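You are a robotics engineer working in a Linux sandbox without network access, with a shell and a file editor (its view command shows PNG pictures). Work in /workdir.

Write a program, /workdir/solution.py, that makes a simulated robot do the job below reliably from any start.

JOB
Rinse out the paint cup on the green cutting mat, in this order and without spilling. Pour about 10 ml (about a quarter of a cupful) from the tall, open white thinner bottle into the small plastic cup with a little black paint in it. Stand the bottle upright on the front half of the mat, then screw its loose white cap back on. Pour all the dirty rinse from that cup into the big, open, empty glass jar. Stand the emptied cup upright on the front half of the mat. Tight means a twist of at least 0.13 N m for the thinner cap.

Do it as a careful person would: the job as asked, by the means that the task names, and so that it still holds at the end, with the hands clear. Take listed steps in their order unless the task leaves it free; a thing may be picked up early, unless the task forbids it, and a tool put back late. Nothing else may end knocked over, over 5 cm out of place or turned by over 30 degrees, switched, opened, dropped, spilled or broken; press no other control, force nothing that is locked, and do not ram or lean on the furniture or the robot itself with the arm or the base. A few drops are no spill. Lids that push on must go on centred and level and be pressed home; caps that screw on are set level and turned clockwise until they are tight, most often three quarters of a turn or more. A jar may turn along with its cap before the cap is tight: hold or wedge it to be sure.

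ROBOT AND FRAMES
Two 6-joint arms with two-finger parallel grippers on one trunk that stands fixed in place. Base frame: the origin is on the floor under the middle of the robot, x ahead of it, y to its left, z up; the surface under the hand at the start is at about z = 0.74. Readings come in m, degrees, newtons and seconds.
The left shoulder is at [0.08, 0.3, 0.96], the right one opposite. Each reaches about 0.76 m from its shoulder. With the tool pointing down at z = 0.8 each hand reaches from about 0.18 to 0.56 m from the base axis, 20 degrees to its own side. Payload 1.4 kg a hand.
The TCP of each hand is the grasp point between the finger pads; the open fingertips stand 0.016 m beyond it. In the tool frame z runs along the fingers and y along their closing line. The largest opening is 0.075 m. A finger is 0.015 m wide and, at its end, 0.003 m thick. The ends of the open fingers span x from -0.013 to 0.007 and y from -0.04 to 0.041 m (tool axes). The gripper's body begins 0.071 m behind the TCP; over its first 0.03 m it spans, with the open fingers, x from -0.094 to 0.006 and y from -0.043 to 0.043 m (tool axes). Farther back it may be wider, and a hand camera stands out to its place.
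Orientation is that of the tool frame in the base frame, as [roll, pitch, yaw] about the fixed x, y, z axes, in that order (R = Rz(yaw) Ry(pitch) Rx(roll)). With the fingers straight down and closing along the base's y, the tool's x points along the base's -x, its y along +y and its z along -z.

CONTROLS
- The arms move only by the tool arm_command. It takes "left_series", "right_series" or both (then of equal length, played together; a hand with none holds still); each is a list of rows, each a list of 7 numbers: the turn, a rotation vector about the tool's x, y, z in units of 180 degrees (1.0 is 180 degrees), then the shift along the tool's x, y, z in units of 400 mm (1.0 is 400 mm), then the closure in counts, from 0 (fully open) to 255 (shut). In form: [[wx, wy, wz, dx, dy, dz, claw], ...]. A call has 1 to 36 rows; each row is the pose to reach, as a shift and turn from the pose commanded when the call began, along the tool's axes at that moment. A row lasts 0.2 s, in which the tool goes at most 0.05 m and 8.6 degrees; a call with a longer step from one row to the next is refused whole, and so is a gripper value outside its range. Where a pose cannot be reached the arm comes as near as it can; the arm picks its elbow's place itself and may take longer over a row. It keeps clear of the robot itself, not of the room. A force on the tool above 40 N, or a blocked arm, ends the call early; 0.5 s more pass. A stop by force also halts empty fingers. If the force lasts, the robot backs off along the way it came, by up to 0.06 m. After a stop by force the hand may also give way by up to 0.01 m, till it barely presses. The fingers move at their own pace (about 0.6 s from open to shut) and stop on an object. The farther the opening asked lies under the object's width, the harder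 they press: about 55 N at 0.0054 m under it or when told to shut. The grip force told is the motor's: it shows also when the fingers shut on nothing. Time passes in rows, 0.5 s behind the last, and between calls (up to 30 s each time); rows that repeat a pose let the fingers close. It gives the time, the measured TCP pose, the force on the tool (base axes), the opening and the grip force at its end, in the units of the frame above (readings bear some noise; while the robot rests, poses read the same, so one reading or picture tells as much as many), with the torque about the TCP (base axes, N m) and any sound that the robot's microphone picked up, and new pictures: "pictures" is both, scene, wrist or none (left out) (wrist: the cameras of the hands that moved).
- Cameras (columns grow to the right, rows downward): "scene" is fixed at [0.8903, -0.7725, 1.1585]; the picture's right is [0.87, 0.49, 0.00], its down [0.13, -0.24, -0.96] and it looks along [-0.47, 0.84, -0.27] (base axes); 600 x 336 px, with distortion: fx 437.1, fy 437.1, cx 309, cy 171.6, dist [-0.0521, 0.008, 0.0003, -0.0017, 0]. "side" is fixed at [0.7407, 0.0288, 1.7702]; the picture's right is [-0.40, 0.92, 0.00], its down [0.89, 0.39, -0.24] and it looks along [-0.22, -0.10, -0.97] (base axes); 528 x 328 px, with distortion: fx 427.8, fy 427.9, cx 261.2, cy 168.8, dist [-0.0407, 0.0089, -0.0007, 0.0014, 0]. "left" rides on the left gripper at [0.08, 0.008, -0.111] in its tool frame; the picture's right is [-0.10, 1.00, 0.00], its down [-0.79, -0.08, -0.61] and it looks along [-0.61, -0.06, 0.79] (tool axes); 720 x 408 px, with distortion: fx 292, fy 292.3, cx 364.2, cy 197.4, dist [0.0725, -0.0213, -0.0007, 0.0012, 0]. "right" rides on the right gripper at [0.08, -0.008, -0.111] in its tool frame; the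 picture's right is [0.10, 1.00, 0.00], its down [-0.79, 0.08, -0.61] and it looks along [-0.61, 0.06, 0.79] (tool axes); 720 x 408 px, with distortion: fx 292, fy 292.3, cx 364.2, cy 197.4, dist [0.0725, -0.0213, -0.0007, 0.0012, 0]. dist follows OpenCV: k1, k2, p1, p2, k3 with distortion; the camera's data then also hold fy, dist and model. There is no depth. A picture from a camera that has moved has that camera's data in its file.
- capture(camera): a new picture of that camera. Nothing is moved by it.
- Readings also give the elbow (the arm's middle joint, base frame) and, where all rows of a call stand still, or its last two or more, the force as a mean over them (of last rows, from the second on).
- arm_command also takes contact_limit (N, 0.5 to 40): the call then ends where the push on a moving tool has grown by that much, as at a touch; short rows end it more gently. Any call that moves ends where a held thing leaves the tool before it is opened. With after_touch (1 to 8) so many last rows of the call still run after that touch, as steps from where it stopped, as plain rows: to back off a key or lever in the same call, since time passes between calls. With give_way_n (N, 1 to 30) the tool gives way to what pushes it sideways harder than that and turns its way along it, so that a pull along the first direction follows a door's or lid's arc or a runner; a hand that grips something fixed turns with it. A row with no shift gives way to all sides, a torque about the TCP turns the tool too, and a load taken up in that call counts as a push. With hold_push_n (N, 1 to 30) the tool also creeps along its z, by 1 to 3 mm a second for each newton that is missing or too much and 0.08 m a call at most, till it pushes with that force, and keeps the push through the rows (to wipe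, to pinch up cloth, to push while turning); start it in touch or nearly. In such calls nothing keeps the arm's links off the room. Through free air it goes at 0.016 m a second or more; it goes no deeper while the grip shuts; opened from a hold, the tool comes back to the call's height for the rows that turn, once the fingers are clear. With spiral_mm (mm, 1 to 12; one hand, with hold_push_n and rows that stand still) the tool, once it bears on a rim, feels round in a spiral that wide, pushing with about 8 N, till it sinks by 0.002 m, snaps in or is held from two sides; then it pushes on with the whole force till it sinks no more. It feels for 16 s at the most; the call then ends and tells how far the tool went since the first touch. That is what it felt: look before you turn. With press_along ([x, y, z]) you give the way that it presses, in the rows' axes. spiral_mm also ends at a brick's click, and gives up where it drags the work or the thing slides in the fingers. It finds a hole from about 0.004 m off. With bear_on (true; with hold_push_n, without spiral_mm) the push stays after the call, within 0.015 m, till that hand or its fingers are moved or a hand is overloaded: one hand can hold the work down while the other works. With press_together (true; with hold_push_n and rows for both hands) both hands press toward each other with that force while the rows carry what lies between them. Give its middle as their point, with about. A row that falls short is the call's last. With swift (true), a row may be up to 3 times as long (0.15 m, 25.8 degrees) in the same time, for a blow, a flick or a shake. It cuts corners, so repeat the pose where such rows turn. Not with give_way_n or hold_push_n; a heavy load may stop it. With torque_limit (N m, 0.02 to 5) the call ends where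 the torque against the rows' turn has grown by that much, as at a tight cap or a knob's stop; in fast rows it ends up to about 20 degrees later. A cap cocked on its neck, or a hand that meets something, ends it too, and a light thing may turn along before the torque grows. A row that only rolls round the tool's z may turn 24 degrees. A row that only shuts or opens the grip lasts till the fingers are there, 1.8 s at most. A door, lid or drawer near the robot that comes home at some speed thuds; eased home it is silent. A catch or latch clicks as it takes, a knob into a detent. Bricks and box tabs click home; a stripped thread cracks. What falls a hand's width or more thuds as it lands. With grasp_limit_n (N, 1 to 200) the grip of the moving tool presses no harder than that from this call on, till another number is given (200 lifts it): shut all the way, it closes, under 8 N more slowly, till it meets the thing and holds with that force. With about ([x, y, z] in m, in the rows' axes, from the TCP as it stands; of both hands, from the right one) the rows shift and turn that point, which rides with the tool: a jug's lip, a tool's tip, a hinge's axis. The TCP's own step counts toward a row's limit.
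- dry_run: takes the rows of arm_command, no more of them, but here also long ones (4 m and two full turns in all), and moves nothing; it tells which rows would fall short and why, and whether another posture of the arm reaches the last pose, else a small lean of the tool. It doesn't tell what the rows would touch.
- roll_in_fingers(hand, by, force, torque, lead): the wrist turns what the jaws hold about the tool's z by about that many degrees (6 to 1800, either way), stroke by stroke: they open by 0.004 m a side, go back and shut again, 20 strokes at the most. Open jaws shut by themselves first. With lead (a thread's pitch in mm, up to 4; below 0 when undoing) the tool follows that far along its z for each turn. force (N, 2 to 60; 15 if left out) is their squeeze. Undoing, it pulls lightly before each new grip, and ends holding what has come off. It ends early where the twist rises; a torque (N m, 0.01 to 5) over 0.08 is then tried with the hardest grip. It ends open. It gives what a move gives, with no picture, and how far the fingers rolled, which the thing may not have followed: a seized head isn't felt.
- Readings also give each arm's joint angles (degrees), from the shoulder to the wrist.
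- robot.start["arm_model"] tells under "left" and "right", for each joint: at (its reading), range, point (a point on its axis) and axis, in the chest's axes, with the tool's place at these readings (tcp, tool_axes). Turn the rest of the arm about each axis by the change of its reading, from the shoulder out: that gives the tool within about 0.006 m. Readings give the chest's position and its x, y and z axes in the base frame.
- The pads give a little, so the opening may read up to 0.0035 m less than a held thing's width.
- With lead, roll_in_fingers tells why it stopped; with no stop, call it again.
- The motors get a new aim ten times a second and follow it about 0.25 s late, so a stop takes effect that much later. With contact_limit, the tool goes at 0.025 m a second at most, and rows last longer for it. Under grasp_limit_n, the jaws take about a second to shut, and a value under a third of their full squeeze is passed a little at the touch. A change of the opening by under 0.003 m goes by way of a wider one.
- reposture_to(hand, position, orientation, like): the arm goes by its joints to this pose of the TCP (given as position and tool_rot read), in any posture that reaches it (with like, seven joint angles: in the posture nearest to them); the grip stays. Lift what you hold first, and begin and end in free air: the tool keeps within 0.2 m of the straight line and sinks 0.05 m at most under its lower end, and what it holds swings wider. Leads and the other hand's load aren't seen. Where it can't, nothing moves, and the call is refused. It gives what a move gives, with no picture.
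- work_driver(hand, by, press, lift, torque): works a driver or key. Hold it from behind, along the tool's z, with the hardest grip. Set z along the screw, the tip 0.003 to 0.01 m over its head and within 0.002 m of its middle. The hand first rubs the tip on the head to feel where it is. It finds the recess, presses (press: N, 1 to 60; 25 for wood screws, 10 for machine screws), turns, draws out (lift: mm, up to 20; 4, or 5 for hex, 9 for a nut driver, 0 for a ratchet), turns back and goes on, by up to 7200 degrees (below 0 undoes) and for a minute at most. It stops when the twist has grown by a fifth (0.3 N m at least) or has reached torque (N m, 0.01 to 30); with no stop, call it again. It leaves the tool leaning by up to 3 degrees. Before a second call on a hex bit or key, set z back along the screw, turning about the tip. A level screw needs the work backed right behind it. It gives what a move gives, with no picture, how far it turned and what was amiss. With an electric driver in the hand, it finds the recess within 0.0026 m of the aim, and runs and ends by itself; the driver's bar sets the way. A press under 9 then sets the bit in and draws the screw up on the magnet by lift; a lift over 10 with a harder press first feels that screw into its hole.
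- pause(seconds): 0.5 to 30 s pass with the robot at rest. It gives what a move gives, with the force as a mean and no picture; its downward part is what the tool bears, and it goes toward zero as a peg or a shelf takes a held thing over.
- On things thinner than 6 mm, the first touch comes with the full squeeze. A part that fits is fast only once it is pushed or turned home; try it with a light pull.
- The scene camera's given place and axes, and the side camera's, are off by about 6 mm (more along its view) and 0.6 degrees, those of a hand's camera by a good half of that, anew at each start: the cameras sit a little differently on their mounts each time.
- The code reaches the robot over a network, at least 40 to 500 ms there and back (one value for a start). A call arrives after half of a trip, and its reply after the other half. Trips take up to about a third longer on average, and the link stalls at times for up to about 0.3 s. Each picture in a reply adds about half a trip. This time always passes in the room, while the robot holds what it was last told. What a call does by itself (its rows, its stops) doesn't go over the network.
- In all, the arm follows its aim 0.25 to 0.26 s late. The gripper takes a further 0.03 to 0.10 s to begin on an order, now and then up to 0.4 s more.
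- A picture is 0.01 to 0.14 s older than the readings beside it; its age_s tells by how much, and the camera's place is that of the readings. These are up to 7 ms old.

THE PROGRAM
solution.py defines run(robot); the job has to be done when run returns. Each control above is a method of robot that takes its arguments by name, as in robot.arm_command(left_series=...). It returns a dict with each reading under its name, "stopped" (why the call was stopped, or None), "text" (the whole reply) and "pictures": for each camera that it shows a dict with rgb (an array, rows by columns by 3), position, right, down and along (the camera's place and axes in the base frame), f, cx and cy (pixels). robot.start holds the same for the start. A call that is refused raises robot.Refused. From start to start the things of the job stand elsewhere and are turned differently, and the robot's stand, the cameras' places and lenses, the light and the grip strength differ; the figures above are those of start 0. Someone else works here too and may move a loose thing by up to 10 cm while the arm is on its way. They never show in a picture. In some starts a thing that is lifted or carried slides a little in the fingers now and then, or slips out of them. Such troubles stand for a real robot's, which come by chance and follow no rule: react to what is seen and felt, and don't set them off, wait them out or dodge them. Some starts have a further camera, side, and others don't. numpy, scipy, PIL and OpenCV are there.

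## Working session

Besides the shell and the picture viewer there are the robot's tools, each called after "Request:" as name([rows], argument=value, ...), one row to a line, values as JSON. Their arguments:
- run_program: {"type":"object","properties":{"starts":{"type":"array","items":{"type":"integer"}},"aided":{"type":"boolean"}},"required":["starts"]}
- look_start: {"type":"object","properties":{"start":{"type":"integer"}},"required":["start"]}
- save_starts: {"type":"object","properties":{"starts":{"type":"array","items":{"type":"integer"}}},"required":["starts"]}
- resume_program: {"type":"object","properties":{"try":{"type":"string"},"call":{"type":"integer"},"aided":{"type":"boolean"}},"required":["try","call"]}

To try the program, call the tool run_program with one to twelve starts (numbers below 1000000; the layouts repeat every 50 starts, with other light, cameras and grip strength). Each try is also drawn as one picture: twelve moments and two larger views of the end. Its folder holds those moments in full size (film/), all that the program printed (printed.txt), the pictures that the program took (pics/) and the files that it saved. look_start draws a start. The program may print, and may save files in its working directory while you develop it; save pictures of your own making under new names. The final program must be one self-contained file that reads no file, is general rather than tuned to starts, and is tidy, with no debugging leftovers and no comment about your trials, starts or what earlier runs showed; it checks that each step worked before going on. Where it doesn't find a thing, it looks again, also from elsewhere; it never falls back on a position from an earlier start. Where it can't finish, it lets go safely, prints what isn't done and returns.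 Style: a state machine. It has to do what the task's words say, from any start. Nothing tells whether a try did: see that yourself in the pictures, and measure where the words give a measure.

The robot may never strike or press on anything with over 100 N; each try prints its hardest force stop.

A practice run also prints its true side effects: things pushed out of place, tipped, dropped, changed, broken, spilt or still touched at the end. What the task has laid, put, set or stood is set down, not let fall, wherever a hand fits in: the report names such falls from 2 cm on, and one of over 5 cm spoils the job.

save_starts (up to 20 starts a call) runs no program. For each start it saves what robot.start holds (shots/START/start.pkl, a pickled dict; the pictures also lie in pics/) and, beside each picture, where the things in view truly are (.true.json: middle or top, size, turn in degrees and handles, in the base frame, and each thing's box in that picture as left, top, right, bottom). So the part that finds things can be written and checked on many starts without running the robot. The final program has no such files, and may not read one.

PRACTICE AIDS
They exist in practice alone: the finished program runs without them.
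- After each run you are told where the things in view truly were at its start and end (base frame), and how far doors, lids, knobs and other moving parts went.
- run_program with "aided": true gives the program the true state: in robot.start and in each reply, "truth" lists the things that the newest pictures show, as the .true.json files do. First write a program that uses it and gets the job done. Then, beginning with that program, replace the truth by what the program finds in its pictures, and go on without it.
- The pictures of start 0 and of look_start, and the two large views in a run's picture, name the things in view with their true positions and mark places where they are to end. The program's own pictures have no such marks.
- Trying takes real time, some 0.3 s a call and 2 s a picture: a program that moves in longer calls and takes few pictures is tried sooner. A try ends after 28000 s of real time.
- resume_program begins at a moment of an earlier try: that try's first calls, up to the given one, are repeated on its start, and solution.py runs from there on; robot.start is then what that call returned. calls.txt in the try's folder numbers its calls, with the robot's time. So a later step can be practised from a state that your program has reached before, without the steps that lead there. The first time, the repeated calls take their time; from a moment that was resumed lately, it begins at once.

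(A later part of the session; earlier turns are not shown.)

Request:
run_program(starts=[1,7,10,38])

```text
start 1: the program ran to its end; ended at 534 s after 172 calls; force stops 0; side effects: none; picture: runs/016_start1/film.png
truly, at the start (base frame, m): thinner bottle middle [0.659, -0.004, 0.831], turned 104.0 degrees; paint cup middle [0.52, 0.081, 0.761], turned -19.0 degrees; green cutting mat top [0.54, -0.1, 0.742], turned -90.0 degrees; waste jar middle [0.46, -0.202, 0.788], turned 94.0 degrees; spare airbrush middle [0.516, 0.452, 0.829], turned -68.0 degrees; spare airbrush middle [0.548, -0.418, 0.82], turned 162.0 degrees; spare airbrush holder middle [0.517, 0.438, 0.793], turned -90.0 degrees; pipette middle [0.535, -0.143, 0.746], turned 88.0 degrees; spare airbrush middle [0.595, -0.418, 0.82], turned 162.0 degrees; bottle cap middle [0.622, 0.414, 0.868], turned -90.0 degrees; airbrush cup lid middle [0.464, 0.098, 0.745], turned -90.0 degrees; water bottle middle [0.622, 0.414, 0.807], turned -90.0 degrees; cotton wad middle [0.625, -0.256, 0.75]; spare airbrush middle [0.646, -0.418, 0.82], turned 162.0 degrees; paint cap middle [0.677, -0.361, 0.788], turned -142.0 degrees; acrylic thinner bottle middle [0.65, 0.465, 0.827], turned -82.0 degrees
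truly, at the end (base frame, m): thinner bottle middle [0.659, -0.004, 0.831], turned 104.0 degrees; paint cup middle [0.52, 0.081, 0.761], turned -19.0 degrees; green cutting mat top [0.54, -0.1, 0.742], turned -90.0 degrees; waste jar middle [0.46, -0.202, 0.788], turned 94.0 degrees; spare airbrush middle [0.548, -0.418, 0.82], turned 162.0 degrees; spare airbrush middle [0.516, 0.452, 0.829], turned -68.0 degrees; spare airbrush holder middle [0.517, 0.438, 0.793], turned -90.0 degrees; spare airbrush middle [0.595, -0.418, 0.82], turned 162.0 degrees; pipette bulb middle [0.533, -0.202, 0.754], slid to -0.0 (shut 0.0, open 0.005); bottle cap middle [0.622, 0.414, 0.868], turned -90.0 degrees; airbrush cup lid middle [0.464, 0.098, 0.745], turned -90.0 degrees; pipette middle [0.535, -0.143, 0.746], turned 88.0 degrees; airbrush middle [0.495, -0.608, 0.827], turned -76.0 degrees; spare airbrush middle [0.646, -0.418, 0.82], turned 162.0 degrees; airbrush holder middle [0.473, -0.596, 0.791], turned -90.0 degrees; water bottle middle [0.622, 0.414, 0.807], turned -90.0 degrees
truly, parts that move: pipette bulb slides from 0 (shut) to 5 (open) mm: -0 at the start, -0 to -0 on the way, -0 at the end; beige stick's clip lever turns from 0 (shut) to 20 (open) degrees: -0 at the start, -0 to -0 on the way, -0 at the end; red clamp lever turns from 0 (shut) to 40 (open) degrees: -0 at the start, -0 to -0 on the way, -0 at the end; grey clamp lever turns from 0 (shut) to 40 (open) degrees: -0 at the start, -0 to -0 on the way, -0 at the end; silver stick's clip lever turns from 0 (shut) to 20 (open) degrees: -0 at the start, -0 to -0 on the way, -0 at the end; airbrush trigger slides from 0 (shut) to 4 (open) mm: -0 at the start, -0 to -0 on the way, -0 at the end
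measure_paint: no paint is seen in the cup
measure_paint: no paint is seen in the cup
measure_paint: no paint is seen in the cup
measure_paint: no paint is seen in the cup
measure_paint: no paint is seen in the cup
measure_paint: no paint is seen in the cup
measure_paint: no paint is seen in the cup
measure_paint: no paint is seen in the cup
measure_paint: no paint is seen in the cup
measure_paint: no paint is seen in the cup
measure_paint: no paint is seen in the cup
measure_paint: no paint is seen in the cup
Not done: pouring the thinner, standing the bottle, screwing the cap on, emptying the cup, standing the cup

start 7: the program ran to its end; ended at 479 s after 166 calls; force stops 0; side effects: none; picture: runs/016_start7/film.png
truly, at the start (base frame, m): thinner bottle middle [0.702, -0.059, 0.831], turned 108.0 degrees; paint cup middle [0.57, 0.061, 0.761], turned 62.0 degrees; green cutting mat top [0.59, -0.15, 0.742], turned -90.0 degrees; waste jar middle [0.499, -0.17, 0.788], turned -38.0 degrees; spare airbrush middle [0.566, 0.402, 0.829], turned -68.0 degrees; spare airbrush holder middle [0.567, 0.388, 0.793], turned -90.0 degrees; pipette bulb middle [0.583, -0.252, 0.754], slid to -0.0 (shut 0.0, open 0.005); pipette middle [0.585, -0.193, 0.746], turned 88.0 degrees; spare airbrush middle [0.598, -0.468, 0.82], turned 162.0 degrees; bottle cap middle [0.672, 0.364, 0.868], turned -90.0 degrees; water bottle middle [0.672, 0.364, 0.807], turned -90.0 degrees; spare airbrush middle [0.645, -0.468, 0.82], turned 162.0 degrees; cotton wad middle [0.675, -0.306, 0.75]; airbrush cup lid middle [0.514, 0.048, 0.745], turned -90.0 degrees; thinner cap middle [0.64, -0.14, 0.75], turned -90.0 degrees; bottle cap middle [0.7, 0.415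, 0.908], turned -82.0 degrees
truly, at the end (base frame, m): thinner bottle middle [0.702, -0.059, 0.831], turned 108.0 degrees; paint cup middle [0.57, 0.061, 0.761], turned 62.0 degrees; green cutting mat top [0.59, -0.15, 0.742], turned -90.0 degrees; waste jar middle [0.499, -0.17, 0.788], turned -38.0 degrees; spare airbrush middle [0.566, 0.402, 0.829], turned -68.0 degrees; spare airbrush middle [0.598, -0.468, 0.82], turned 162.0 degrees; spare airbrush holder middle [0.567, 0.388, 0.793], turned -90.0 degrees; pipette bulb middle [0.583, -0.252, 0.754], slid to -0.0 (shut 0.0, open 0.005); pipette middle [0.585, -0.193, 0.746], turned 88.0 degrees; bottle cap middle [0.672, 0.364, 0.868], turned -90.0 degrees; spare airbrush middle [0.645, -0.468, 0.82], turned 162.0 degrees
truly, parts that move: pipette bulb slides from 0 (shut) to 5 (open) mm: -0 at the start, -0 to -0 on the way, -0 at the end; beige stick's clip lever turns from 0 (shut) to 20 (open) degrees: -0 at the start, -0 to -0 on the way, -0 at the end; red clamp lever turns from 0 (shut) to 40 (open) degrees: -0 at the start, -0 to -0 on the way, -0 at the end; grey clamp lever turns from 0 (shut) to 40 (open) degrees: -0 at the start, -0 to -0 on the way, -0 at the end; silver stick's clip lever turns from 0 (shut) to 20 (open) degrees: -0 at the start, -0 to -0 on the way, -0 at the end
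measure_paint: no paint is seen in the cup
measure_paint: no paint is seen in the cup
measure_paint: no paint is seen in the cup
measure_paint: no paint is seen in the cup
measure_paint: no paint is seen in the cup
measure_paint: no paint is seen in the cup
measure_paint: no paint is seen in the cup
measure_paint: no paint is seen in the cup
measure_paint: no paint is seen in the cup
measure_paint: no paint is seen in the cup
measure_paint: no paint is seen in the cup
measure_paint: no paint is seen in the cup
Not done: pouring the thinner, standing the bottle, screwing the cap on, emptying the cup, standing the cup

start 10: the program ran to its end; ended at 460 s after 172 calls; force stops 0; side effects: none; picture: runs/016_start10/film.png
truly, at the start (base frame, m): thinner bottle middle [0.596, 0.003, 0.831], turned 63.0 degrees; paint cup middle [0.471, 0.072, 0.761], turned -110.0 degrees; green cutting mat top [0.49, -0.1, 0.742], turned -90.0 degrees; waste jar middle [0.414, -0.207, 0.788], turned -156.0 degrees; spare airbrush middle [0.498, -0.418, 0.82], turned 162.0 degrees; spare airbrush middle [0.466, 0.452, 0.829], turned -68.0 degrees; spare airbrush holder middle [0.467, 0.438, 0.793], turned -90.0 degrees; spare airbrush middle [0.545, -0.418, 0.82], turned 162.0 degrees; pipette middle [0.485, -0.143, 0.746], turned 88.0 degrees; water bottle middle [0.572, 0.414, 0.807], turned -90.0 degrees; cotton wad middle [0.575, -0.256, 0.75]; spare airbrush middle [0.596, -0.418, 0.82], turned 162.0 degrees; airbrush cup lid middle [0.414, 0.098, 0.745], turned -90.0 degrees; paint cap middle [0.627, -0.361, 0.788], turned -142.0 degrees; bottle cap middle [0.6, 0.465, 0.908], turned -82.0 degrees; primer jar middle [0.627, -0.361, 0.768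], turned -142.0 degrees
truly, at the end (base frame, m): thinner bottle middle [0.596, 0.003, 0.831], turned 63.0 degrees; paint cup middle [0.471, 0.072, 0.761], turned -110.0 degrees; green cutting mat top [0.49, -0.1, 0.742], turned -90.0 degrees; waste jar middle [0.414, -0.207, 0.788], turned -156.0 degrees; spare airbrush middle [0.498, -0.418, 0.82], turned 162.0 degrees; spare airbrush middle [0.466, 0.452, 0.829], turned -68.0 degrees; spare airbrush middle [0.545, -0.418, 0.82], turned 162.0 degrees; pipette bulb middle [0.483, -0.202, 0.754], slid to -0.0 (shut 0.0, open 0.005); bottle cap middle [0.572, 0.414, 0.868], turned -90.0 degrees; spare airbrush holder middle [0.467, 0.438, 0.793], turned -90.0 degrees; pipette middle [0.485, -0.143, 0.746], turned 88.0 degrees; airbrush cup lid middle [0.414, 0.098, 0.745], turned -90.0 degrees; bottle cap middle [0.6, 0.465, 0.908], turned -82.0 degrees; spare airbrush middle [0.596, -0.418, 0.82], turned 162.0 degrees; airbrush middle [0.445, -0.608, 0.827], turned -76.0 degrees; cotton wad middle [0.575, -0.256, 0.75]
truly, parts that move: beige stick's clip lever turns from 0 (shut) to 20 (open) degrees: -0 at the start, -0 to -0 on the way, -0 at the end; pipette bulb slides from 0 (shut) to 5 (open) mm: -0 at the start, -0 to -0 on the way, -0 at the end; red clamp lever turns from 0 (shut) to 40 (open) degrees: -0 at the start, -0 to -0 on the way, -0 at the end; grey clamp lever turns from 0 (shut) to 40 (open) degrees: -0 at the start, -0 to -0 on the way, -0 at the end; silver stick's clip lever turns from 0 (shut) to 20 (open) degrees: -0 at the start, -0 to -0 on the way, -0 at the end; airbrush trigger slides from 0 (shut) to 4 (open) mm: -0 at the start, -0 to -0 on the way, -0 at the end
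measure_paint: no paint is seen in the cup
measure_paint: no paint is seen in the cup
measure_paint: no paint is seen in the cup
measure_paint: no paint is seen in the cup
measure_paint: no paint is seen in the cup
measure_paint: no paint is seen in the cup
measure_paint: no paint is seen in the cup
measure_paint: no paint is seen in the cup
measure_paint: no paint is seen in the cup
measure_paint: no paint is seen in the cup
measure_paint: no paint is seen in the cup
measure_paint: no paint is seen in the cup
Not done: pouring the thinner, standing the bottle, screwing the cap on, emptying the cup, standing the cup

start 38: the program ran to its end; ended at 511 s after 172 calls; force stops 0; side effects: none; picture: runs/016_start38/film.png
truly, at the start (base frame, m): thinner bottle middle [0.643, 0.033, 0.831], turned -134.0 degrees; paint cup middle [0.515, 0.137, 0.761], turned 81.0 degrees; green cutting mat top [0.54, -0.05, 0.742], turned -90.0 degrees; waste jar middle [0.454, -0.196, 0.788], turned -146.0 degrees; spare airbrush middle [0.548, -0.368, 0.82], turned 162.0 degrees; airbrush cup lid middle [0.464, 0.148, 0.745], turned -90.0 degrees; spare airbrush middle [0.595, -0.368, 0.82], turned 162.0 degrees; pipette bulb middle [0.533, -0.152, 0.754], slid to -0.0 (shut 0.0, open 0.005); spare airbrush middle [0.516, 0.502, 0.829], turned -68.0 degrees; spare airbrush holder middle [0.517, 0.488, 0.793], turned -90.0 degrees; spare airbrush middle [0.646, -0.368, 0.82], turned 162.0 degrees; pipette middle [0.535, -0.093, 0.746], turned 88.0 degrees; airbrush trigger middle [0.499, -0.557, 0.846], slid to -0.0 (shut 0.0, open 0.004); airbrush middle [0.495, -0.558, 0.827], turned -76.0 degrees; bottle cap middle [0.622, 0.464, 0.868],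 turned -90.0 degrees; cotton wad middle [0.625, -0.206, 0.75]
truly, at the end (base frame, m): thinner bottle middle [0.643, 0.033, 0.831], turned -134.0 degrees; paint cup middle [0.515, 0.137, 0.761], turned 81.0 degrees; green cutting mat top [0.54, -0.05, 0.742], turned -90.0 degrees; waste jar middle [0.454, -0.196, 0.788], turned -146.0 degrees; spare airbrush middle [0.548, -0.368, 0.82], turned 162.0 degrees; airbrush trigger middle [0.499, -0.557, 0.846], slid to -0.0 (shut 0.0, open 0.004); spare airbrush middle [0.595, -0.368, 0.82], turned 162.0 degrees; airbrush cup lid middle [0.464, 0.148, 0.745], turned -90.0 degrees; spare airbrush middle [0.516, 0.502, 0.829], turned -68.0 degrees; airbrush middle [0.495, -0.558, 0.827], turned -76.0 degrees; pipette bulb middle [0.533, -0.152, 0.754], slid to -0.0 (shut 0.0, open 0.005); spare airbrush holder middle [0.517, 0.488, 0.793], turned -90.0 degrees; bottle cap middle [0.622, 0.464, 0.868], turned -90.0 degrees; airbrush holder middle [0.473, -0.546, 0.791], turned -90.0 degrees; spare airbrush middle [0.646, -0.368, 0.82], turned 162.0 degrees; pipette middle [0.535, -0.093, 0.746], turned 88.0 degrees
truly, parts that move: pipette bulb slides from 0 (shut) to 5 (open) mm: -0 at the start, -0 to -0 on the way, -0 at the end; airbrush trigger slides from 0 (shut) to 4 (open) mm: -0 at the start, -0 to -0 on the way, -0 at the end; beige stick's clip lever turns from 0 (shut) to 20 (open) degrees: -0 at the start, -0 to -0 on the way, -0 at the end; red clamp lever turns from 0 (shut) to 40 (open) degrees: -0 at the start, -0 to -0 on the way, -0 at the end; grey clamp lever turns from 0 (shut) to 40 (open) degrees: -0 at the start, -0 to -0 on the way, -0 at the end; silver stick's clip lever turns from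 0 (shut) to 20 (open) degrees: -0 at the start, -0 to -0 on the way, -0 at the end
measure_paint: no paint is seen in the cup
measure_paint: no paint is seen in the cup
measure_paint: no paint is seen in the cup
measure_paint: no paint is seen in the cup
measure_paint: no paint is seen in the cup
measure_paint: no paint is seen in the cup
measure_paint: no paint is seen in the cup
measure_paint: no paint is seen in the cup
measure_paint: no paint is seen in the cup
measure_paint: no paint is seen in the cup
measure_paint: no paint is seen in the cup
measure_paint: no paint is seen in the cup
Not done: pouring the thinner, standing the bottle, screwing the cap on, emptying the cup, standing the cup
```

```bash
cd /workdir && ls && ls runs | tail -12 && grep " left " runs/016_start*/log.txt | head -40 && wc -l src/*.py
```

```text
dev
ld.py
mont.py
pics
runs
shots
solution.py
src
start0
v
014_start1
014_start2
014_start7
014_start8
015_start1
015_start10
015_start29
015_start7
016_start1
016_start10
016_start38
016_start7
runs/016_start1/log.txt:4 c7 left 3.81 1.75
runs/016_start1/log.txt:11 c22 left 3.89 1.42
runs/016_start1/log.txt:18 c37 left 3.57 1.47
runs/016_start1/log.txt:25 c52 left 3.81 1.62
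runs/016_start1/log.txt:32 c67 left 3.65 1.52
runs/016_start1/log.txt:39 c82 left 3.73 1.37
runs/016_start1/log.txt:46 c97 left 3.57 1.71
runs/016_start1/log.txt:53 c112 left 3.65 1.56
runs/016_start1/log.txt:60 c127 left 3.65 1.44
runs/016_start1/log.txt:67 c142 left 3.73 1.50
runs/016_start1/log.txt:74 c157 left 3.65 1.47
runs/016_start1/log.txt:81 c172 left 3.73 1.47
runs/016_start10/log.txt:4 c7 left 3.89 1.68
runs/016_start10/log.txt:11 c22 left 3.81 1.66
runs/016_start10/log.txt:18 c37 left 3.73 1.63
runs/016_start10/log.txt:25 c52 left 3.89 1.71
runs/016_start10/log.txt:32 c67 left 3.89 1.66
runs/016_start10/log.txt:39 c82 left 3.65 1.70
runs/016_start10/log.txt:46 c97 left 3.81 1.67
runs/016_start10/log.txt:53 c112 left 3.81 1.53
runs/016_start10/log.txt:60 c127 left 3.81 1.44
runs/016_start10/log.txt:67 c142 left 3.81 1.65
runs/016_start10/log.txt:74 c157 left 3.81 1.62
runs/016_start10/log.txt:81 c172 left 3.89 1.67
runs/016_start38/log.txt:4 c7 left 3.49 1.27
runs/016_start38/log.txt:11 c22 left 3.65 1.39
runs/016_start38/log.txt:18 c37 left 3.57 1.36
runs/016_start38/log.txt:25 c52 left 3.57 1.27
runs/016_start38/log.txt:32 c67 left 3.41 1.25
runs/016_start38/log.txt:39 c82 left 3.57 1.42
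runs/016_start38/log.txt:46 c97 left 3.49 1.27
runs/016_start38/log.txt:53 c112 left 3.57 1.25
runs/016_start38/log.txt:60 c127 left 3.65 1.30
runs/016_start38/log.txt:67 c142 left 3.65 1.28
runs/016_start38/log.txt:74 c157 left 3.57 1.31
runs/016_start38/log.txt:81 c172 left 3.65 1.35
runs/016_start7/log.txt:4 c7 left 3.73 1.39
runs/016_start7/log.txt:11 c22 left 3.81 1.51
runs/016_start7/log.txt:18 c37 left 3.81 1.53
runs/016_start7/log.txt:25 c50 left 3.89 1.53
  121 src/a_base.py
  383 src/b_vision.py
  313 src/c_arm.py
  185 src/d_world.py
  369 src/e_plan.py
  609 src/f_job.py
 1980 total
```

```bash
cd /workdir && cat src/a_base.py src/b_vision.py
```

```text
"""Rinse out a paint cup: pour thinner into it, cap the bottle, empty the cup into the jar.

Places are given in the mat's frame: its axes follow the printed grid, x and y are close to
those of the robot's base, and z is the height over the mat. Every picture from a hand camera
is located on that grid, which also calibrates the arm. The things are solids of revolution
and are found by their outlines. Lengths are in metres; angles are in degrees, except for
joint angles and rotation vectors, which are in radians.
"""
import heapq
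import itertools
from collections import namedtuple

import cv2
import numpy as np
from scipy import ndimage
from scipy.spatial import cKDTree
from scipy.spatial.transform import Rotation

TABLE_HEIGHT = 0.742
GRID_PITCH = 0.0254
UP = np.array([0.0, 0.0, 1.0])


class Setback(Exception):
    """A step did not work; the state machine decides how to go on."""


class Stop(Setback):
    """The robot ended a move early."""


# --------------------------------------------------------------------------- geometry

def rotation(vector):
    return cv2.Rodrigues(np.asarray(vector, float).reshape(3, 1))[0]


def rotation_vector(matrix):
    return Rotation.from_matrix(matrix).as_rotvec()


def about_y(degrees):
    return rotation([0, np.radians(degrees), 0])


def about_z(degrees):
    return rotation([0, 0, np.radians(degrees)])


def pose(axes, place):
    result = np.eye(4)
    result[:3, :3], result[:3, 3] = axes, place
    return result


def standing(xy, z=0.0):
    return pose(np.eye(3), [xy[0], xy[1], z])


def inverse(frame):
    return pose(frame[:3, :3].T, -frame[:3, :3].T @ frame[:3, 3])


def transform(frame, points):
    return np.asarray(points) @ frame[:3, :3].T + frame[:3, 3]


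def shifted(frame, shift):
    return pose(frame[:3, :3], frame[:3, 3] + shift)


def turned(frame, turn, pivot):
    return pose(turn @ frame[:3, :3], pivot + turn @ (frame[:3, 3] - pivot))


def nudged(frame, twist):
    """The frame shifted by twist[:3] and turned about its own origin by twist[3:]."""
    return pose(rotation(twist[3:]) @ frame[:3, :3], frame[:3, 3] + twist[:3])


def twist_between(start, end):
    turn = cv2.Rodrigues(end[:3, :3] @ start[:3, :3].T)[0].ravel()
    return np.concatenate([end[:3, 3] - start[:3, 3], turn])


def unit(vectors):
    return vectors / (np.linalg.norm(vectors, axis=-1, keepdims=True) + 1e-12)


def distance(a, b):
    return float(np.linalg.norm(np.subtract(a, b)))


def direction(heading):
    return about_z(heading)[:, 0]


def heading_of(vector):
    return float(np.degrees(np.arctan2(vector[1], vector[0])))


def tilt_of(frame):
    return float(np.degrees(np.arccos(np.clip(frame[2, 2], -1, 1))))


def facing(tool):
    """The heading of a hand that is held with its camera underneath or behind."""
    return heading_of(tool[:3, 2] - tool[:3, 0])


def tool_axes(heading, pitch):
    """Fingers along the heading, pitch below level, closing level, camera underneath."""
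    return about_z(heading) @ about_y(90 + pitch)


def tool_at(place, heading, pitch, point=(0, 0, 0)):
    """The tool pose that has the given point of the tool frame at the place."""
    axes = tool_axes(heading, pitch)
    return pose(axes, place - axes @ point)


# --------------------------------------------------------------------------- pictures

FULL_OPENING = 0.075
# Sections through a finger, in the tool frame: z, x of the back edge, thickness.
FINGER_SECTIONS = np.array([(0.016, -0.009, 0.003), (-0.014, -0.033, 0.007), (-0.034, -0.052, 0.015),
                            (-0.045, -0.070, 0.020), (-0.053, -0.094, 0.023), (-0.070, -0.094, 0.025)])
FINGER_FRONT = 0.007
PALM_Z = -0.060


class View:
    """One picture with the camera's model and pose."""

    def __init__(self, picture):
        self.rgb = np.asarray(picture["rgb"], np.float32)
        self.matrix = np.array([[picture["f"], 0, picture["cx"]],
                                [0, picture.get("fy", picture["f"]), picture["cy"]], [0, 0, 1.0]])
        self.distortion = np.asarray(picture.get("dist", np.zeros(5)), float)
        axes = np.array([picture["right"], picture["down"], picture["along"]]).T
        self.pose = pose(Rotation.from_matrix(axes).as_matrix(), picture["position"] - TABLE_HEIGHT * UP)
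        self.smooth = cv2.GaussianBlur(self.rgb, (0, 0), 0.8)
        # Red over green is low on the mat and on its lines, and high on all else, even on glass.
        red, green, blue = cv2.split(self.smooth)
        self.pale = np.minimum(red / (green + 3), 1)
        self.mat = ((self.pale < 0.62) & (green > 0.9 * blue) & (green > 15)).astype(np.float32)
        self.tool, self.opening = None, FULL_OPENING
        self.hand_mask = np.zeros(self.pale.shape, np.float32)
        self.free_depth = np.full(self.pale.shape, 9, np.float32)
        self.on_grid = False

    def project(self, points):
        local = (np.asarray(points) - self.pose[:3, 3]) @ self.pose[:3, :3]
        depth = np.maximum(local[..., 2], 1e-3)
        x, y = local[..., 0] / depth, local[..., 1] / depth
        k1, k2, p1, p2, k3 = self.distortion
        xc, yc = np.clip(x, -1.4, 1.4), np.clip(y, -1.0, 1.0)
        r2 = xc * xc + yc * yc
        gain = 1 + r2 * (k1 + r2 * (k2 + r2 * k3))
        u = x * gain + 2 * p1 * xc * yc + p2 * (r2 + 2 * xc * xc)
        v = y * gain + 2 * p2 * xc * yc + p1 * (r2 + 2 * yc * yc)
        return np.stack([u, v], -1) * self.matrix.diagonal()[:2] + self.matrix[:2, 2]

    def rays(self, pixels):
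        """Lines of sight in the camera's own axes."""
        flat = cv2.undistortPointsIter(np.asarray(pixels, float).reshape(-1, 1, 2), self.matrix,
                                       self.distortion, None, None, (3, 20, 1e-6)).reshape(-1, 2)
        return np.column_stack([flat, np.ones(len(flat))])

    @staticmethod
    def sample(image, pixels, outside=None):
        lead = pixels.shape[:-1]
        flat = np.clip(pixels.reshape(-1, 2), -1e4, 1e4).astype(np.float32)
        padded = np.zeros((len(flat) // 1024 + 1, 1024, 2), np.float32)
        padded.reshape(-1, 2)[:len(flat)] = flat
        border = cv2.BORDER_REPLICATE if outside is None else cv2.BORDER_CONSTANT
        values = cv2.remap(image, padded, None, cv2.INTER_LINEAR, borderMode=border, borderValue=outside or 0)
        return values.reshape((-1,) + image.shape[2:])[:len(flat)].reshape(lead + image.shape[2:])

    def silhouette(self, clouds):
        """The part of the picture that the hulls of these clouds of points cover, with a margin."""
        mask = np.zeros(self.pale.shape, np.uint8)
        for cloud in clouds:
            pixels = np.clip(self.project(cloud), -5000, 5000)
            cv2.fillConvexPoly(mask, cv2.convexHull(pixels.round().astype(np.int32)), 1)
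        return cv2.dilate(mask, np.ones((7, 7), np.uint8)).astype(np.float32)

    def attach(self, tool, opening):
        """Marks where the camera's own fingers (1) and palm (2) cover the picture."""
        self.tool, self.opening = tool, opening
        fingers = [[(x, side * (opening / 2 + y), z) for z, back, thick in pair
                    for x in (FINGER_FRONT, back) for y in (0, thick)]
                   for side in (-1, 1) for pair in zip(FINGER_SECTIONS, FINGER_SECTIONS[1:])]
        palm = [list(itertools.product((FINGER_FRONT, -0.094), (-0.05, 0.05), (PALM_Z, -0.11)))]
        self.hand_mask = np.maximum(self.silhouette(transform(tool, fingers)),
                                    2 * self.silhouette(transform(tool, palm)))

    def obstruct(self, centres, radii):
        """Marks that nothing behind these balls can be seen."""
        depths = (centres - self.pose[:3, 3]) @ self.pose[:3, 2]
        pixels = np.clip(self.project(centres), -5000, 5000).round().astype(int).tolist()
        for k in np.argsort(-depths)[:np.sum(depths > 0.05)]:
            size = int(self.matrix[0, 0] * (radii[k] + 0.005) / depths[k])
            cv2.circle(self.free_depth, pixels[k], size, float(depths[k]), -1)

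    def at(self, image, points):
        return self.sample(image, self.project(points))

    def sees(self, points):
        """Which of the points are in the picture and not behind a hand."""
        pixels = self.project(points)
        cover = self.sample(self.hand_mask, pixels, outside=2)
        if self.tool is None:
            return cover < 0.1
        between = np.abs((points - self.tool[:3, 3]) @ self.tool[:3, 1]) < self.opening / 2 + 0.002
        depths = (points - self.pose[:3, 3]) @ self.pose[:3, 2]
        return (cover < np.where(between, 1.1, 0.1)) & (depths < self.sample(self.free_depth, pixels))


# --------------------------------------------------------------------------- the mat's grid

def grid_line_pixels(view):
    """Points on the mat's thin bright lines, with the lines' directions."""
    image = view.rgb[..., 1] + 0.5 * view.rgb[..., 2]
    ground = cv2.GaussianBlur(image, (0, 0), 4.0)
    gx, gy, xx, yy, xy = (ndimage.gaussian_filter(image, 1.1, order, truncate=5)
                          for order in ((0, 1), (1, 0), (0, 2), (2, 0), (1, 1)))
    root = np.hypot((xx - yy) / 2, xy)
    across, along = (xx + yy) / 2 - root, (xx + yy) / 2 + root
    angle = 0.5 * np.arctan2(2 * xy, xx - yy) + np.pi / 2
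    nx, ny = np.cos(angle), np.sin(angle)
    step = -(gx * nx + gy * ny) / np.minimum(across, -1e-6)
    keep = ndimage.binary_erosion(view.mat, iterations=3)
    keep &= (-across > 0.02 * ground + 0.5) & (np.abs(along) < -0.4 * across) & (np.abs(step) < 0.55)
    rows, columns = np.nonzero(keep)
    pixels = np.column_stack([columns + (step * nx)[keep], rows + (step * ny)[keep]])
    return pixels, np.column_stack([-ny[keep], nx[keep]])


def on_mat(camera, rays):
    lines = rays @ camera[:3, :3].T
    return camera[:2, 3] - lines[:, :2] * (camera[2, 3] / np.minimum(lines[:, 2:], -0.01))


def jacobian(function, x, step=1e-5):
    value = function(x)
    return value, np.stack([(function(x + step * e) - value) / step for e in np.eye(len(x))], -1)


def off_grid(lengths):
    return (lengths + GRID_PITCH / 2) % GRID_PITCH - GRID_PITCH / 2


def square_up(camera, pixels, tangents, rays):
    """Turns the camera until the stretches of line that it sees run along the x and y axes."""
    a, b = cKDTree(pixels).query_pairs(24, output_type="ndarray").T
    chords = pixels[b] - pixels[a]
    straightness = np.minimum(*(np.abs((unit(chords) * tangents[end]).sum(1)) for end in (a, b)))
    on_one_line = (np.linalg.norm(chords, axis=1) > 17) & (straightness > 0.987)
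    planes = unit(np.cross(rays[a[on_one_line]], rays[b[on_one_line]]))
    for scale in np.repeat([0.08, 0.04, 0.02], 5):
        normals = planes @ camera[:3, :3].T
        axis = np.eye(3)[np.abs(normals[:, :2]).argmin(1)]
        miss, slope = (normals * axis).sum(1), np.cross(normals, axis)
        weighted = slope.T / (1 + (miss / scale) ** 2) ** 2
        camera = nudged(camera, np.r_[0, 0, 0, -np.linalg.solve(weighted @ slope + np.eye(3), weighted @ miss)])
    return camera


def locate_on_grid(view, spread):
    """Fits the camera's pose to the grid, beginning at view.pose with the covariance spread.

    Gives the pose, its information matrix and the crossing of the grid that goes with the pose,
    or None where too little of the grid shows.
    """
    pixels, tangents = grid_line_pixels(view)
    if len(pixels) < 600:
        return None
    rays, ahead, beside = (view.rays(pixels + step) for step in (0, tangents, tangents[:, ::-1] * (1, -1)))
    uncalibrated = np.trace(spread[3:, 3:]) > np.radians(1.5) ** 2
    camera = square_up(view.pose, pixels, tangents, rays) if uncalibrated else view.pose
    places = on_mat(camera, rays)
    course = np.abs(unit(on_mat(camera, ahead) - places))
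    family = np.eye(2, dtype=bool)[course.argmin(1)]
    pixel_size = np.abs(on_mat(camera, beside) - places)[family]
    keep = (course.min(1) < 0.25) & (pixel_size < 0.004) & (pixel_size > 1e-4) & (rays @ camera[2, :3] < -0.12)
    if family[keep].sum(0).min() < (200 if uncalibrated else 100):
        return None
    rays, family, pixel_size, offsets = rays[keep], family[keep], pixel_size[keep], places[keep] - camera[:2, 3]

    scales = 1 + np.linspace(-1, 1, 61) * (0.03 if uncalibrated else 0.008) / max(camera[2, 3], 0.03)
    waves = np.array([[np.exp(2j * np.pi * scale * offsets[family[:, k], k] / GRID_PITCH).sum() for k in (0, 1)]
                      for scale in scales])
    best = np.abs(waves).sum(1).argmax()
    crossing = camera[:2, 3] + np.angle(waves[best]) / (2 * np.pi) * GRID_PITCH
    camera = shifted(camera, camera[2, 3] * (scales[best] - 1) * UP)

    prior = np.linalg.inv(9 * spread)
    trust = min(0.7, 1500 / len(rays))
    for scale in np.repeat([2.0, 1.0, 0.6], 3):
        lines, slope = jacobian(lambda twist: (on_mat(nudged(camera, twist), rays) - crossing)[family], np.zeros(6))
        miss = off_grid(lines) / pixel_size
        slope /= pixel_size[:, None]
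        weighted = trust * slope.T / (1 + (miss / scale) ** 2) ** 2
        information = weighted @ slope
        pull = prior @ twist_between(camera, view.pose)
        camera = nudged(camera, np.linalg.solve(information + prior, pull - weighted @ miss))
    hits, by_chance = np.abs(miss) < 0.8, 1.6 * pixel_size / GRID_PITCH
    return (camera, information, crossing) if min(np.mean((hits - by_chance)[f]) for f in family.T) > 0.2 else None


# --------------------------------------------------------------------------- outlines

BORDER, CREASE, LINE = range(3)
RING = np.array([direction(heading) for heading in range(0, 360, 30)])


class Shape:
    """A solid of revolution about z.

    profile holds (radius, z) from foot to top. Each ring is (radius, z, first, last, kind): an
    edge that shows from first to last degrees on either side of the direction to the camera.
    """

    def __init__(self, profile, rings, spacing):
        self.profile = np.array(profile) / 1000
        self.radius, self.height = self.profile.max(0)
        sides = []
        for a, b in zip(self.profile, self.profile[1:]):
            count = int(distance(a, b) / spacing + 0.5)
            sides += [(*(a + (b - a) * (k + 0.5) / count), *unit(b - a)) for k in range(count)]
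        self.sides = np.array(sides)
        arcs = []
        for radius, z, first, last, kind in rings:
            count = max(2, int(np.radians(last - first) * radius / 1000 / spacing))
            angles = np.radians(first + (last - first) * (np.arange(count) + 0.5) / count)
            arcs += [(radius / 1000, z / 1000, sign * angle, kind) for angle in angles for sign in (-1, 1)]
        self.arcs = np.array(arcs)
        self.kinds = np.concatenate([np.full(2 * len(sides), BORDER), self.arcs[:, 3].astype(int)])
        levels = np.linspace(0, self.height, int(self.height / 0.013) + 2)
        self.surface = np.vstack([self.radius_at(z) * RING + z * UP for z in levels])

    def radius_at(self, z):
        return np.interp(z, self.profile[:, 1], self.profile[:, 0])

    def edges(self, eye):
        """Points on the edges seen from eye (any leading axes), and the edges' directions there."""
        facing = np.arctan2(eye[..., 1:2], eye[..., 0:1])
        r, z, dr, dz = np.tile(self.sides, (2, 1)).T
        hand = np.repeat([-1, 1], len(self.sides))
        cosine = (r - dr / dz * (z - eye[..., 2:3])) / (np.hypot(eye[..., 0:1], eye[..., 1:2]) + 1e-6)
        angle = facing + hand * np.arccos(np.clip(cosine, -1, 1))
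        angle = np.concatenate([angle, facing + self.arcs[:, 2]], -1)
        r, z = np.concatenate([r, self.arcs[:, 0]]), np.concatenate([z, self.arcs[:, 1]])
        dr, dz = (np.pad(hand * part, (0, len(self.arcs))) for part in (dr, dz))
        around = np.arange(len(r)) >= len(hand)
        c, s, one = np.cos(angle), np.sin(angle), np.ones_like(angle)
        return (np.stack([r * c, r * s, z * one], -1),
                np.stack([dr * c - around * s, dr * s + around * c, dz * one], -1))

    def gap(self, points):
        """Roughly how far points, given in the shape's own frame, lie outside it."""
        radial, z = np.hypot(points[..., 0], points[..., 1]), points[..., 2]
        beside, beyond = radial - self.radius_at(z), np.maximum(z - self.height, -z)
        return np.where((beside > 0) & (beyond > 0), np.hypot(beside, beyond), np.maximum(beside, beyond))


BOTTLE_BODY = [(30.3, 5), (30.3, 137), (29, 143), (26.2, 149), (21.5, 154), (14.3, 159), (12.9, 164)]
FOOT_AND_LABEL = [(29.3, 2, 0, 70, BORDER), (30, 82.3, 0, 65, CREASE), (30, 137, 0, 65, CREASE)]
BOTTLE = Shape(BOTTLE_BODY + [(12.5, 178)], FOOT_AND_LABEL + [(12.3, 178.3, 0, 180, CREASE)], 0.003)
CAPPED_BOTTLE = Shape(BOTTLE_BODY + [(14, 164.8), (15.2, 165.6), (15.2, 182)],
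                      FOOT_AND_LABEL + [(15, 182, 0, 180, CREASE)], 0.003)
NECK = Shape([(12.6, 163), (12.4, 177)],
             [(14.2, 159.5, 0, 70, CREASE), (12.3, 177.7, 95, 180, BORDER), (10.6, 178, 0, 120, CREASE)], 0.0015)
CAP = Shape([(15.2, 0), (15.2, 16)], [(15.1, 0, 0, 80, BORDER), (15, 16, 0, 80, CREASE), (15, 16.2, 95, 180, BORDER)],
            0.0015)
CUP = Shape([(15.9, 0), (22.2, 38)], [(15.6, 0, 0, 70, BORDER), (22.5, 37.9, 0, 180, LINE)], 0.002)
JAR = Shape([(34.2, 4), (34.2, 70), (32.3, 76), (29.5, 83), (28.3, 92)],
            [(33.8, 2.7, 0, 70, BORDER), (27.5, 92, 0, 180, LINE)], 0.004)


def edge_pixels(view, points, tangents):
    """Where edges lie in the picture, and their normals, which point outward on a border."""
    pixels = view.project(points)
    along = unit(view.project(points + 1e-4 * tangents) - pixels)
    return pixels, along[..., ::-1] * (-1, 1)


def edge_candidates(view, pixels, normals, kinds, reach):
    """The strongest edges across each model edge: their offsets in pixels and strengths (0 to 1)."""
    steps = np.arange(-reach - 2, reach + 2.01, 0.5)
    across = pixels[:, None] + steps[:, None] * normals[:, None]
    along = (normals[:, ::-1] * (1, -1))[:, None]
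    colour = np.mean([view.sample(view.smooth, across + k * along) for k in (-1, 0, 1)], 0)
    colour = ndimage.gaussian_filter1d(colour, 1.0, axis=1)
    change = colour[:, 2:] - colour[:, :-2]
    level = ndimage.uniform_filter1d(colour, 13, axis=1)[:, 1:-1] + 12
    response = np.linalg.norm(change / level, axis=-1)
    red = np.pad(colour[..., 0], ((0, 0), (2, 2)), "edge")
    ridge = np.maximum(2 * red[:, 3:-3] - red[:, 6:] - red[:, :-6], 0) / level[..., 0]
    response = np.where((kinds == LINE)[:, None], ridge, response)
    before, peak, after = response[:, :-2], response[:, 1:-1], response[:, 2:]
    offsets = steps[2:-2] + 0.25 * (after - before) / np.maximum(2 * peak - before - after, 1e-6)
    strengths = np.where((peak >= before) & (peak > after), peak ** 2 / (peak ** 2 + 0.1 ** 2), 0)
    order = np.argsort(-strengths, 1)[:, :6]
    return np.take_along_axis(offsets, order, 1).clip(-99, 99), np.take_along_axis(strengths, order, 1)


def match_edges(slope, offsets, strengths, x, widths):
    """Moves x (in units of its prior spread) so that the model's edges meet the candidates."""
    start = x
    for width in widths:
        misses = offsets - (slope @ x)[:, None]
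        votes = strengths * np.exp(-0.5 * (misses / width) ** 2)
        shares = votes / (votes.sum(1, keepdims=True) + 0.15)
        weighted = 0.3 * slope.T / width ** 2
        x = np.linalg.solve(weighted * shares.sum(1) @ slope + np.eye(len(start)),
                            weighted @ (shares * offsets).sum(1))
    support = (strengths * np.exp(-0.5 * (offsets - (slope @ x)[:, None]) ** 2)).max(1)
    return x, support


def fit_edges(views, model, spread):
    """Finds the parameters at which model(view, x) -> (points, tangents, kinds) fits the views.

    The parameters are expected near zero, within spread. Gives them and the share of the
    model's visible edges that the pictures bear out.
    """
    spread = np.asarray(spread, float)
    x, support = np.zeros(len(spread)), np.zeros(1)
    for stage in range(3):
        parts = []
        for view in views:
            points, tangents, kinds = model(view, x * spread)
            seen = view.sees(points)
            if seen.sum() < 10:
                continue
            pixels, normals = edge_pixels(view, points[seen], tangents[seen])
            _, motion = jacobian(lambda y: view.project(model(view, y * spread)[0][seen]), x, 1e-2)
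            slope = np.einsum("nij,ni->nj", motion, normals)
            reach = 4 if stage else int(np.clip(2.5 * np.median(np.linalg.norm(slope, axis=1)), 4, 30))
            offsets, strengths = edge_candidates(view, pixels, normals, kinds[seen], reach)
            parts.append((slope, offsets + (slope @ x)[:, None], strengths))
        if not parts:
            return np.zeros(len(spread)), 0.0
        slope, offsets, strengths = (np.concatenate(part) for part in zip(*parts))
        starts = [x]
        if stage == 0:
            guesses = np.random.default_rng(0).normal(size=(800, len(x))) * np.linspace(0.3, 1.3, 800)[:, None]
            misses = (offsets[::2] - (guesses @ slope[::2].T)[..., None]).astype(np.float32)
            merit = (strengths[::2] / (1 + (misses / 2.5) ** 2)).max(2).sum(1)
            starts += list(guesses[np.argsort(-merit)[:8]])
        widths = np.repeat([1.5, 1.0, 0.7] if stage else [3.0, 2.0, 1.2], 3)
        x, support = max((match_edges(slope, offsets, strengths, start, widths) for start in starts),
                         key=lambda result: result[1].sum() - result[0] @ result[0])
    return x * spread, float(support.mean())


def fit_shape(views, shape, frame, shift, lift=0.0, lean=0.0, pivot=0.0):
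    """Refines a shape's pose; gives the pose and how well it is borne out (0 to 1).

    It may be off by about shift across its axis and lift along it, and lean by about lean
    degrees about the point of its axis at the height pivot.
    """
    def placed(x):
        return frame @ shifted(turned(np.eye(4), rotation([x[3], x[4], 0]), pivot * UP), x[:3])

    def model(view, x):
        where = placed(x)
        points, tangents = shape.edges(transform(inverse(where), view.pose[:3, 3]))
        return transform(where, points), tangents @ where[:3, :3].T, shape.kinds

    x, support = fit_edges(views, model, [shift, shift, lift, np.radians(lean), np.radians(lean)])
    return placed(x), support


# Edges of a finger that its camera sees (mm): both ends as (x, distance behind the pad, z), and a count.
FINGER_EDGES = [((-4, -0.2, 15), (-35, 1.3, -16), 16), ((6, 0, 4), (8.5, 1.6, -48.7), 12),
                ((8.5, 1.3, 13.2), (8.3, 6.2, -14), 12), ((8.3, 6.2, -14), (8.4, 22.6, -54), 16),
                ((5.2, 0.5, 16.3), (5.5, 1.7, 16.6), 3)]
RACK_EDGE = ((7, -30, -63.6), (7, -2, -63.6), 20)
RAIL_EDGE = ((-1, -33, -69.8), (-1, -15, -69.8), 12)


def fit_mount(pictures, mount):
    """The camera's true pose in the tool frame, from where the open fingers show in its pictures."""
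    views = [View(picture) for picture in pictures]
    for view in views:
        view.pose = mount
    points, tangents = [], []
    camera_side = np.sign(mount[1, 3])
    for side, own_edge in ((camera_side, RACK_EDGE), (-camera_side, RAIL_EDGE)):
        for first, last, count in FINGER_EDGES + [own_edge]:
            a, b = (np.array([first, last]) / 1000 + (0, FULL_OPENING / 2, 0)) * (1, side, 1)
            points += [a + (b - a) * (k + 0.5) / count for k in range(count)]
            tangents += [unit(b - a)] * count

    def model(_, x):
        return transform(nudged(np.eye(4), x), points), np.array(tangents), np.full(len(points), CREASE)

    x, support = fit_edges(views, model, [0.003] * 3 + [0.004] * 3)
    return inverse(nudged(np.eye(4), x)) @ mount if support > 0.45 else mount
```

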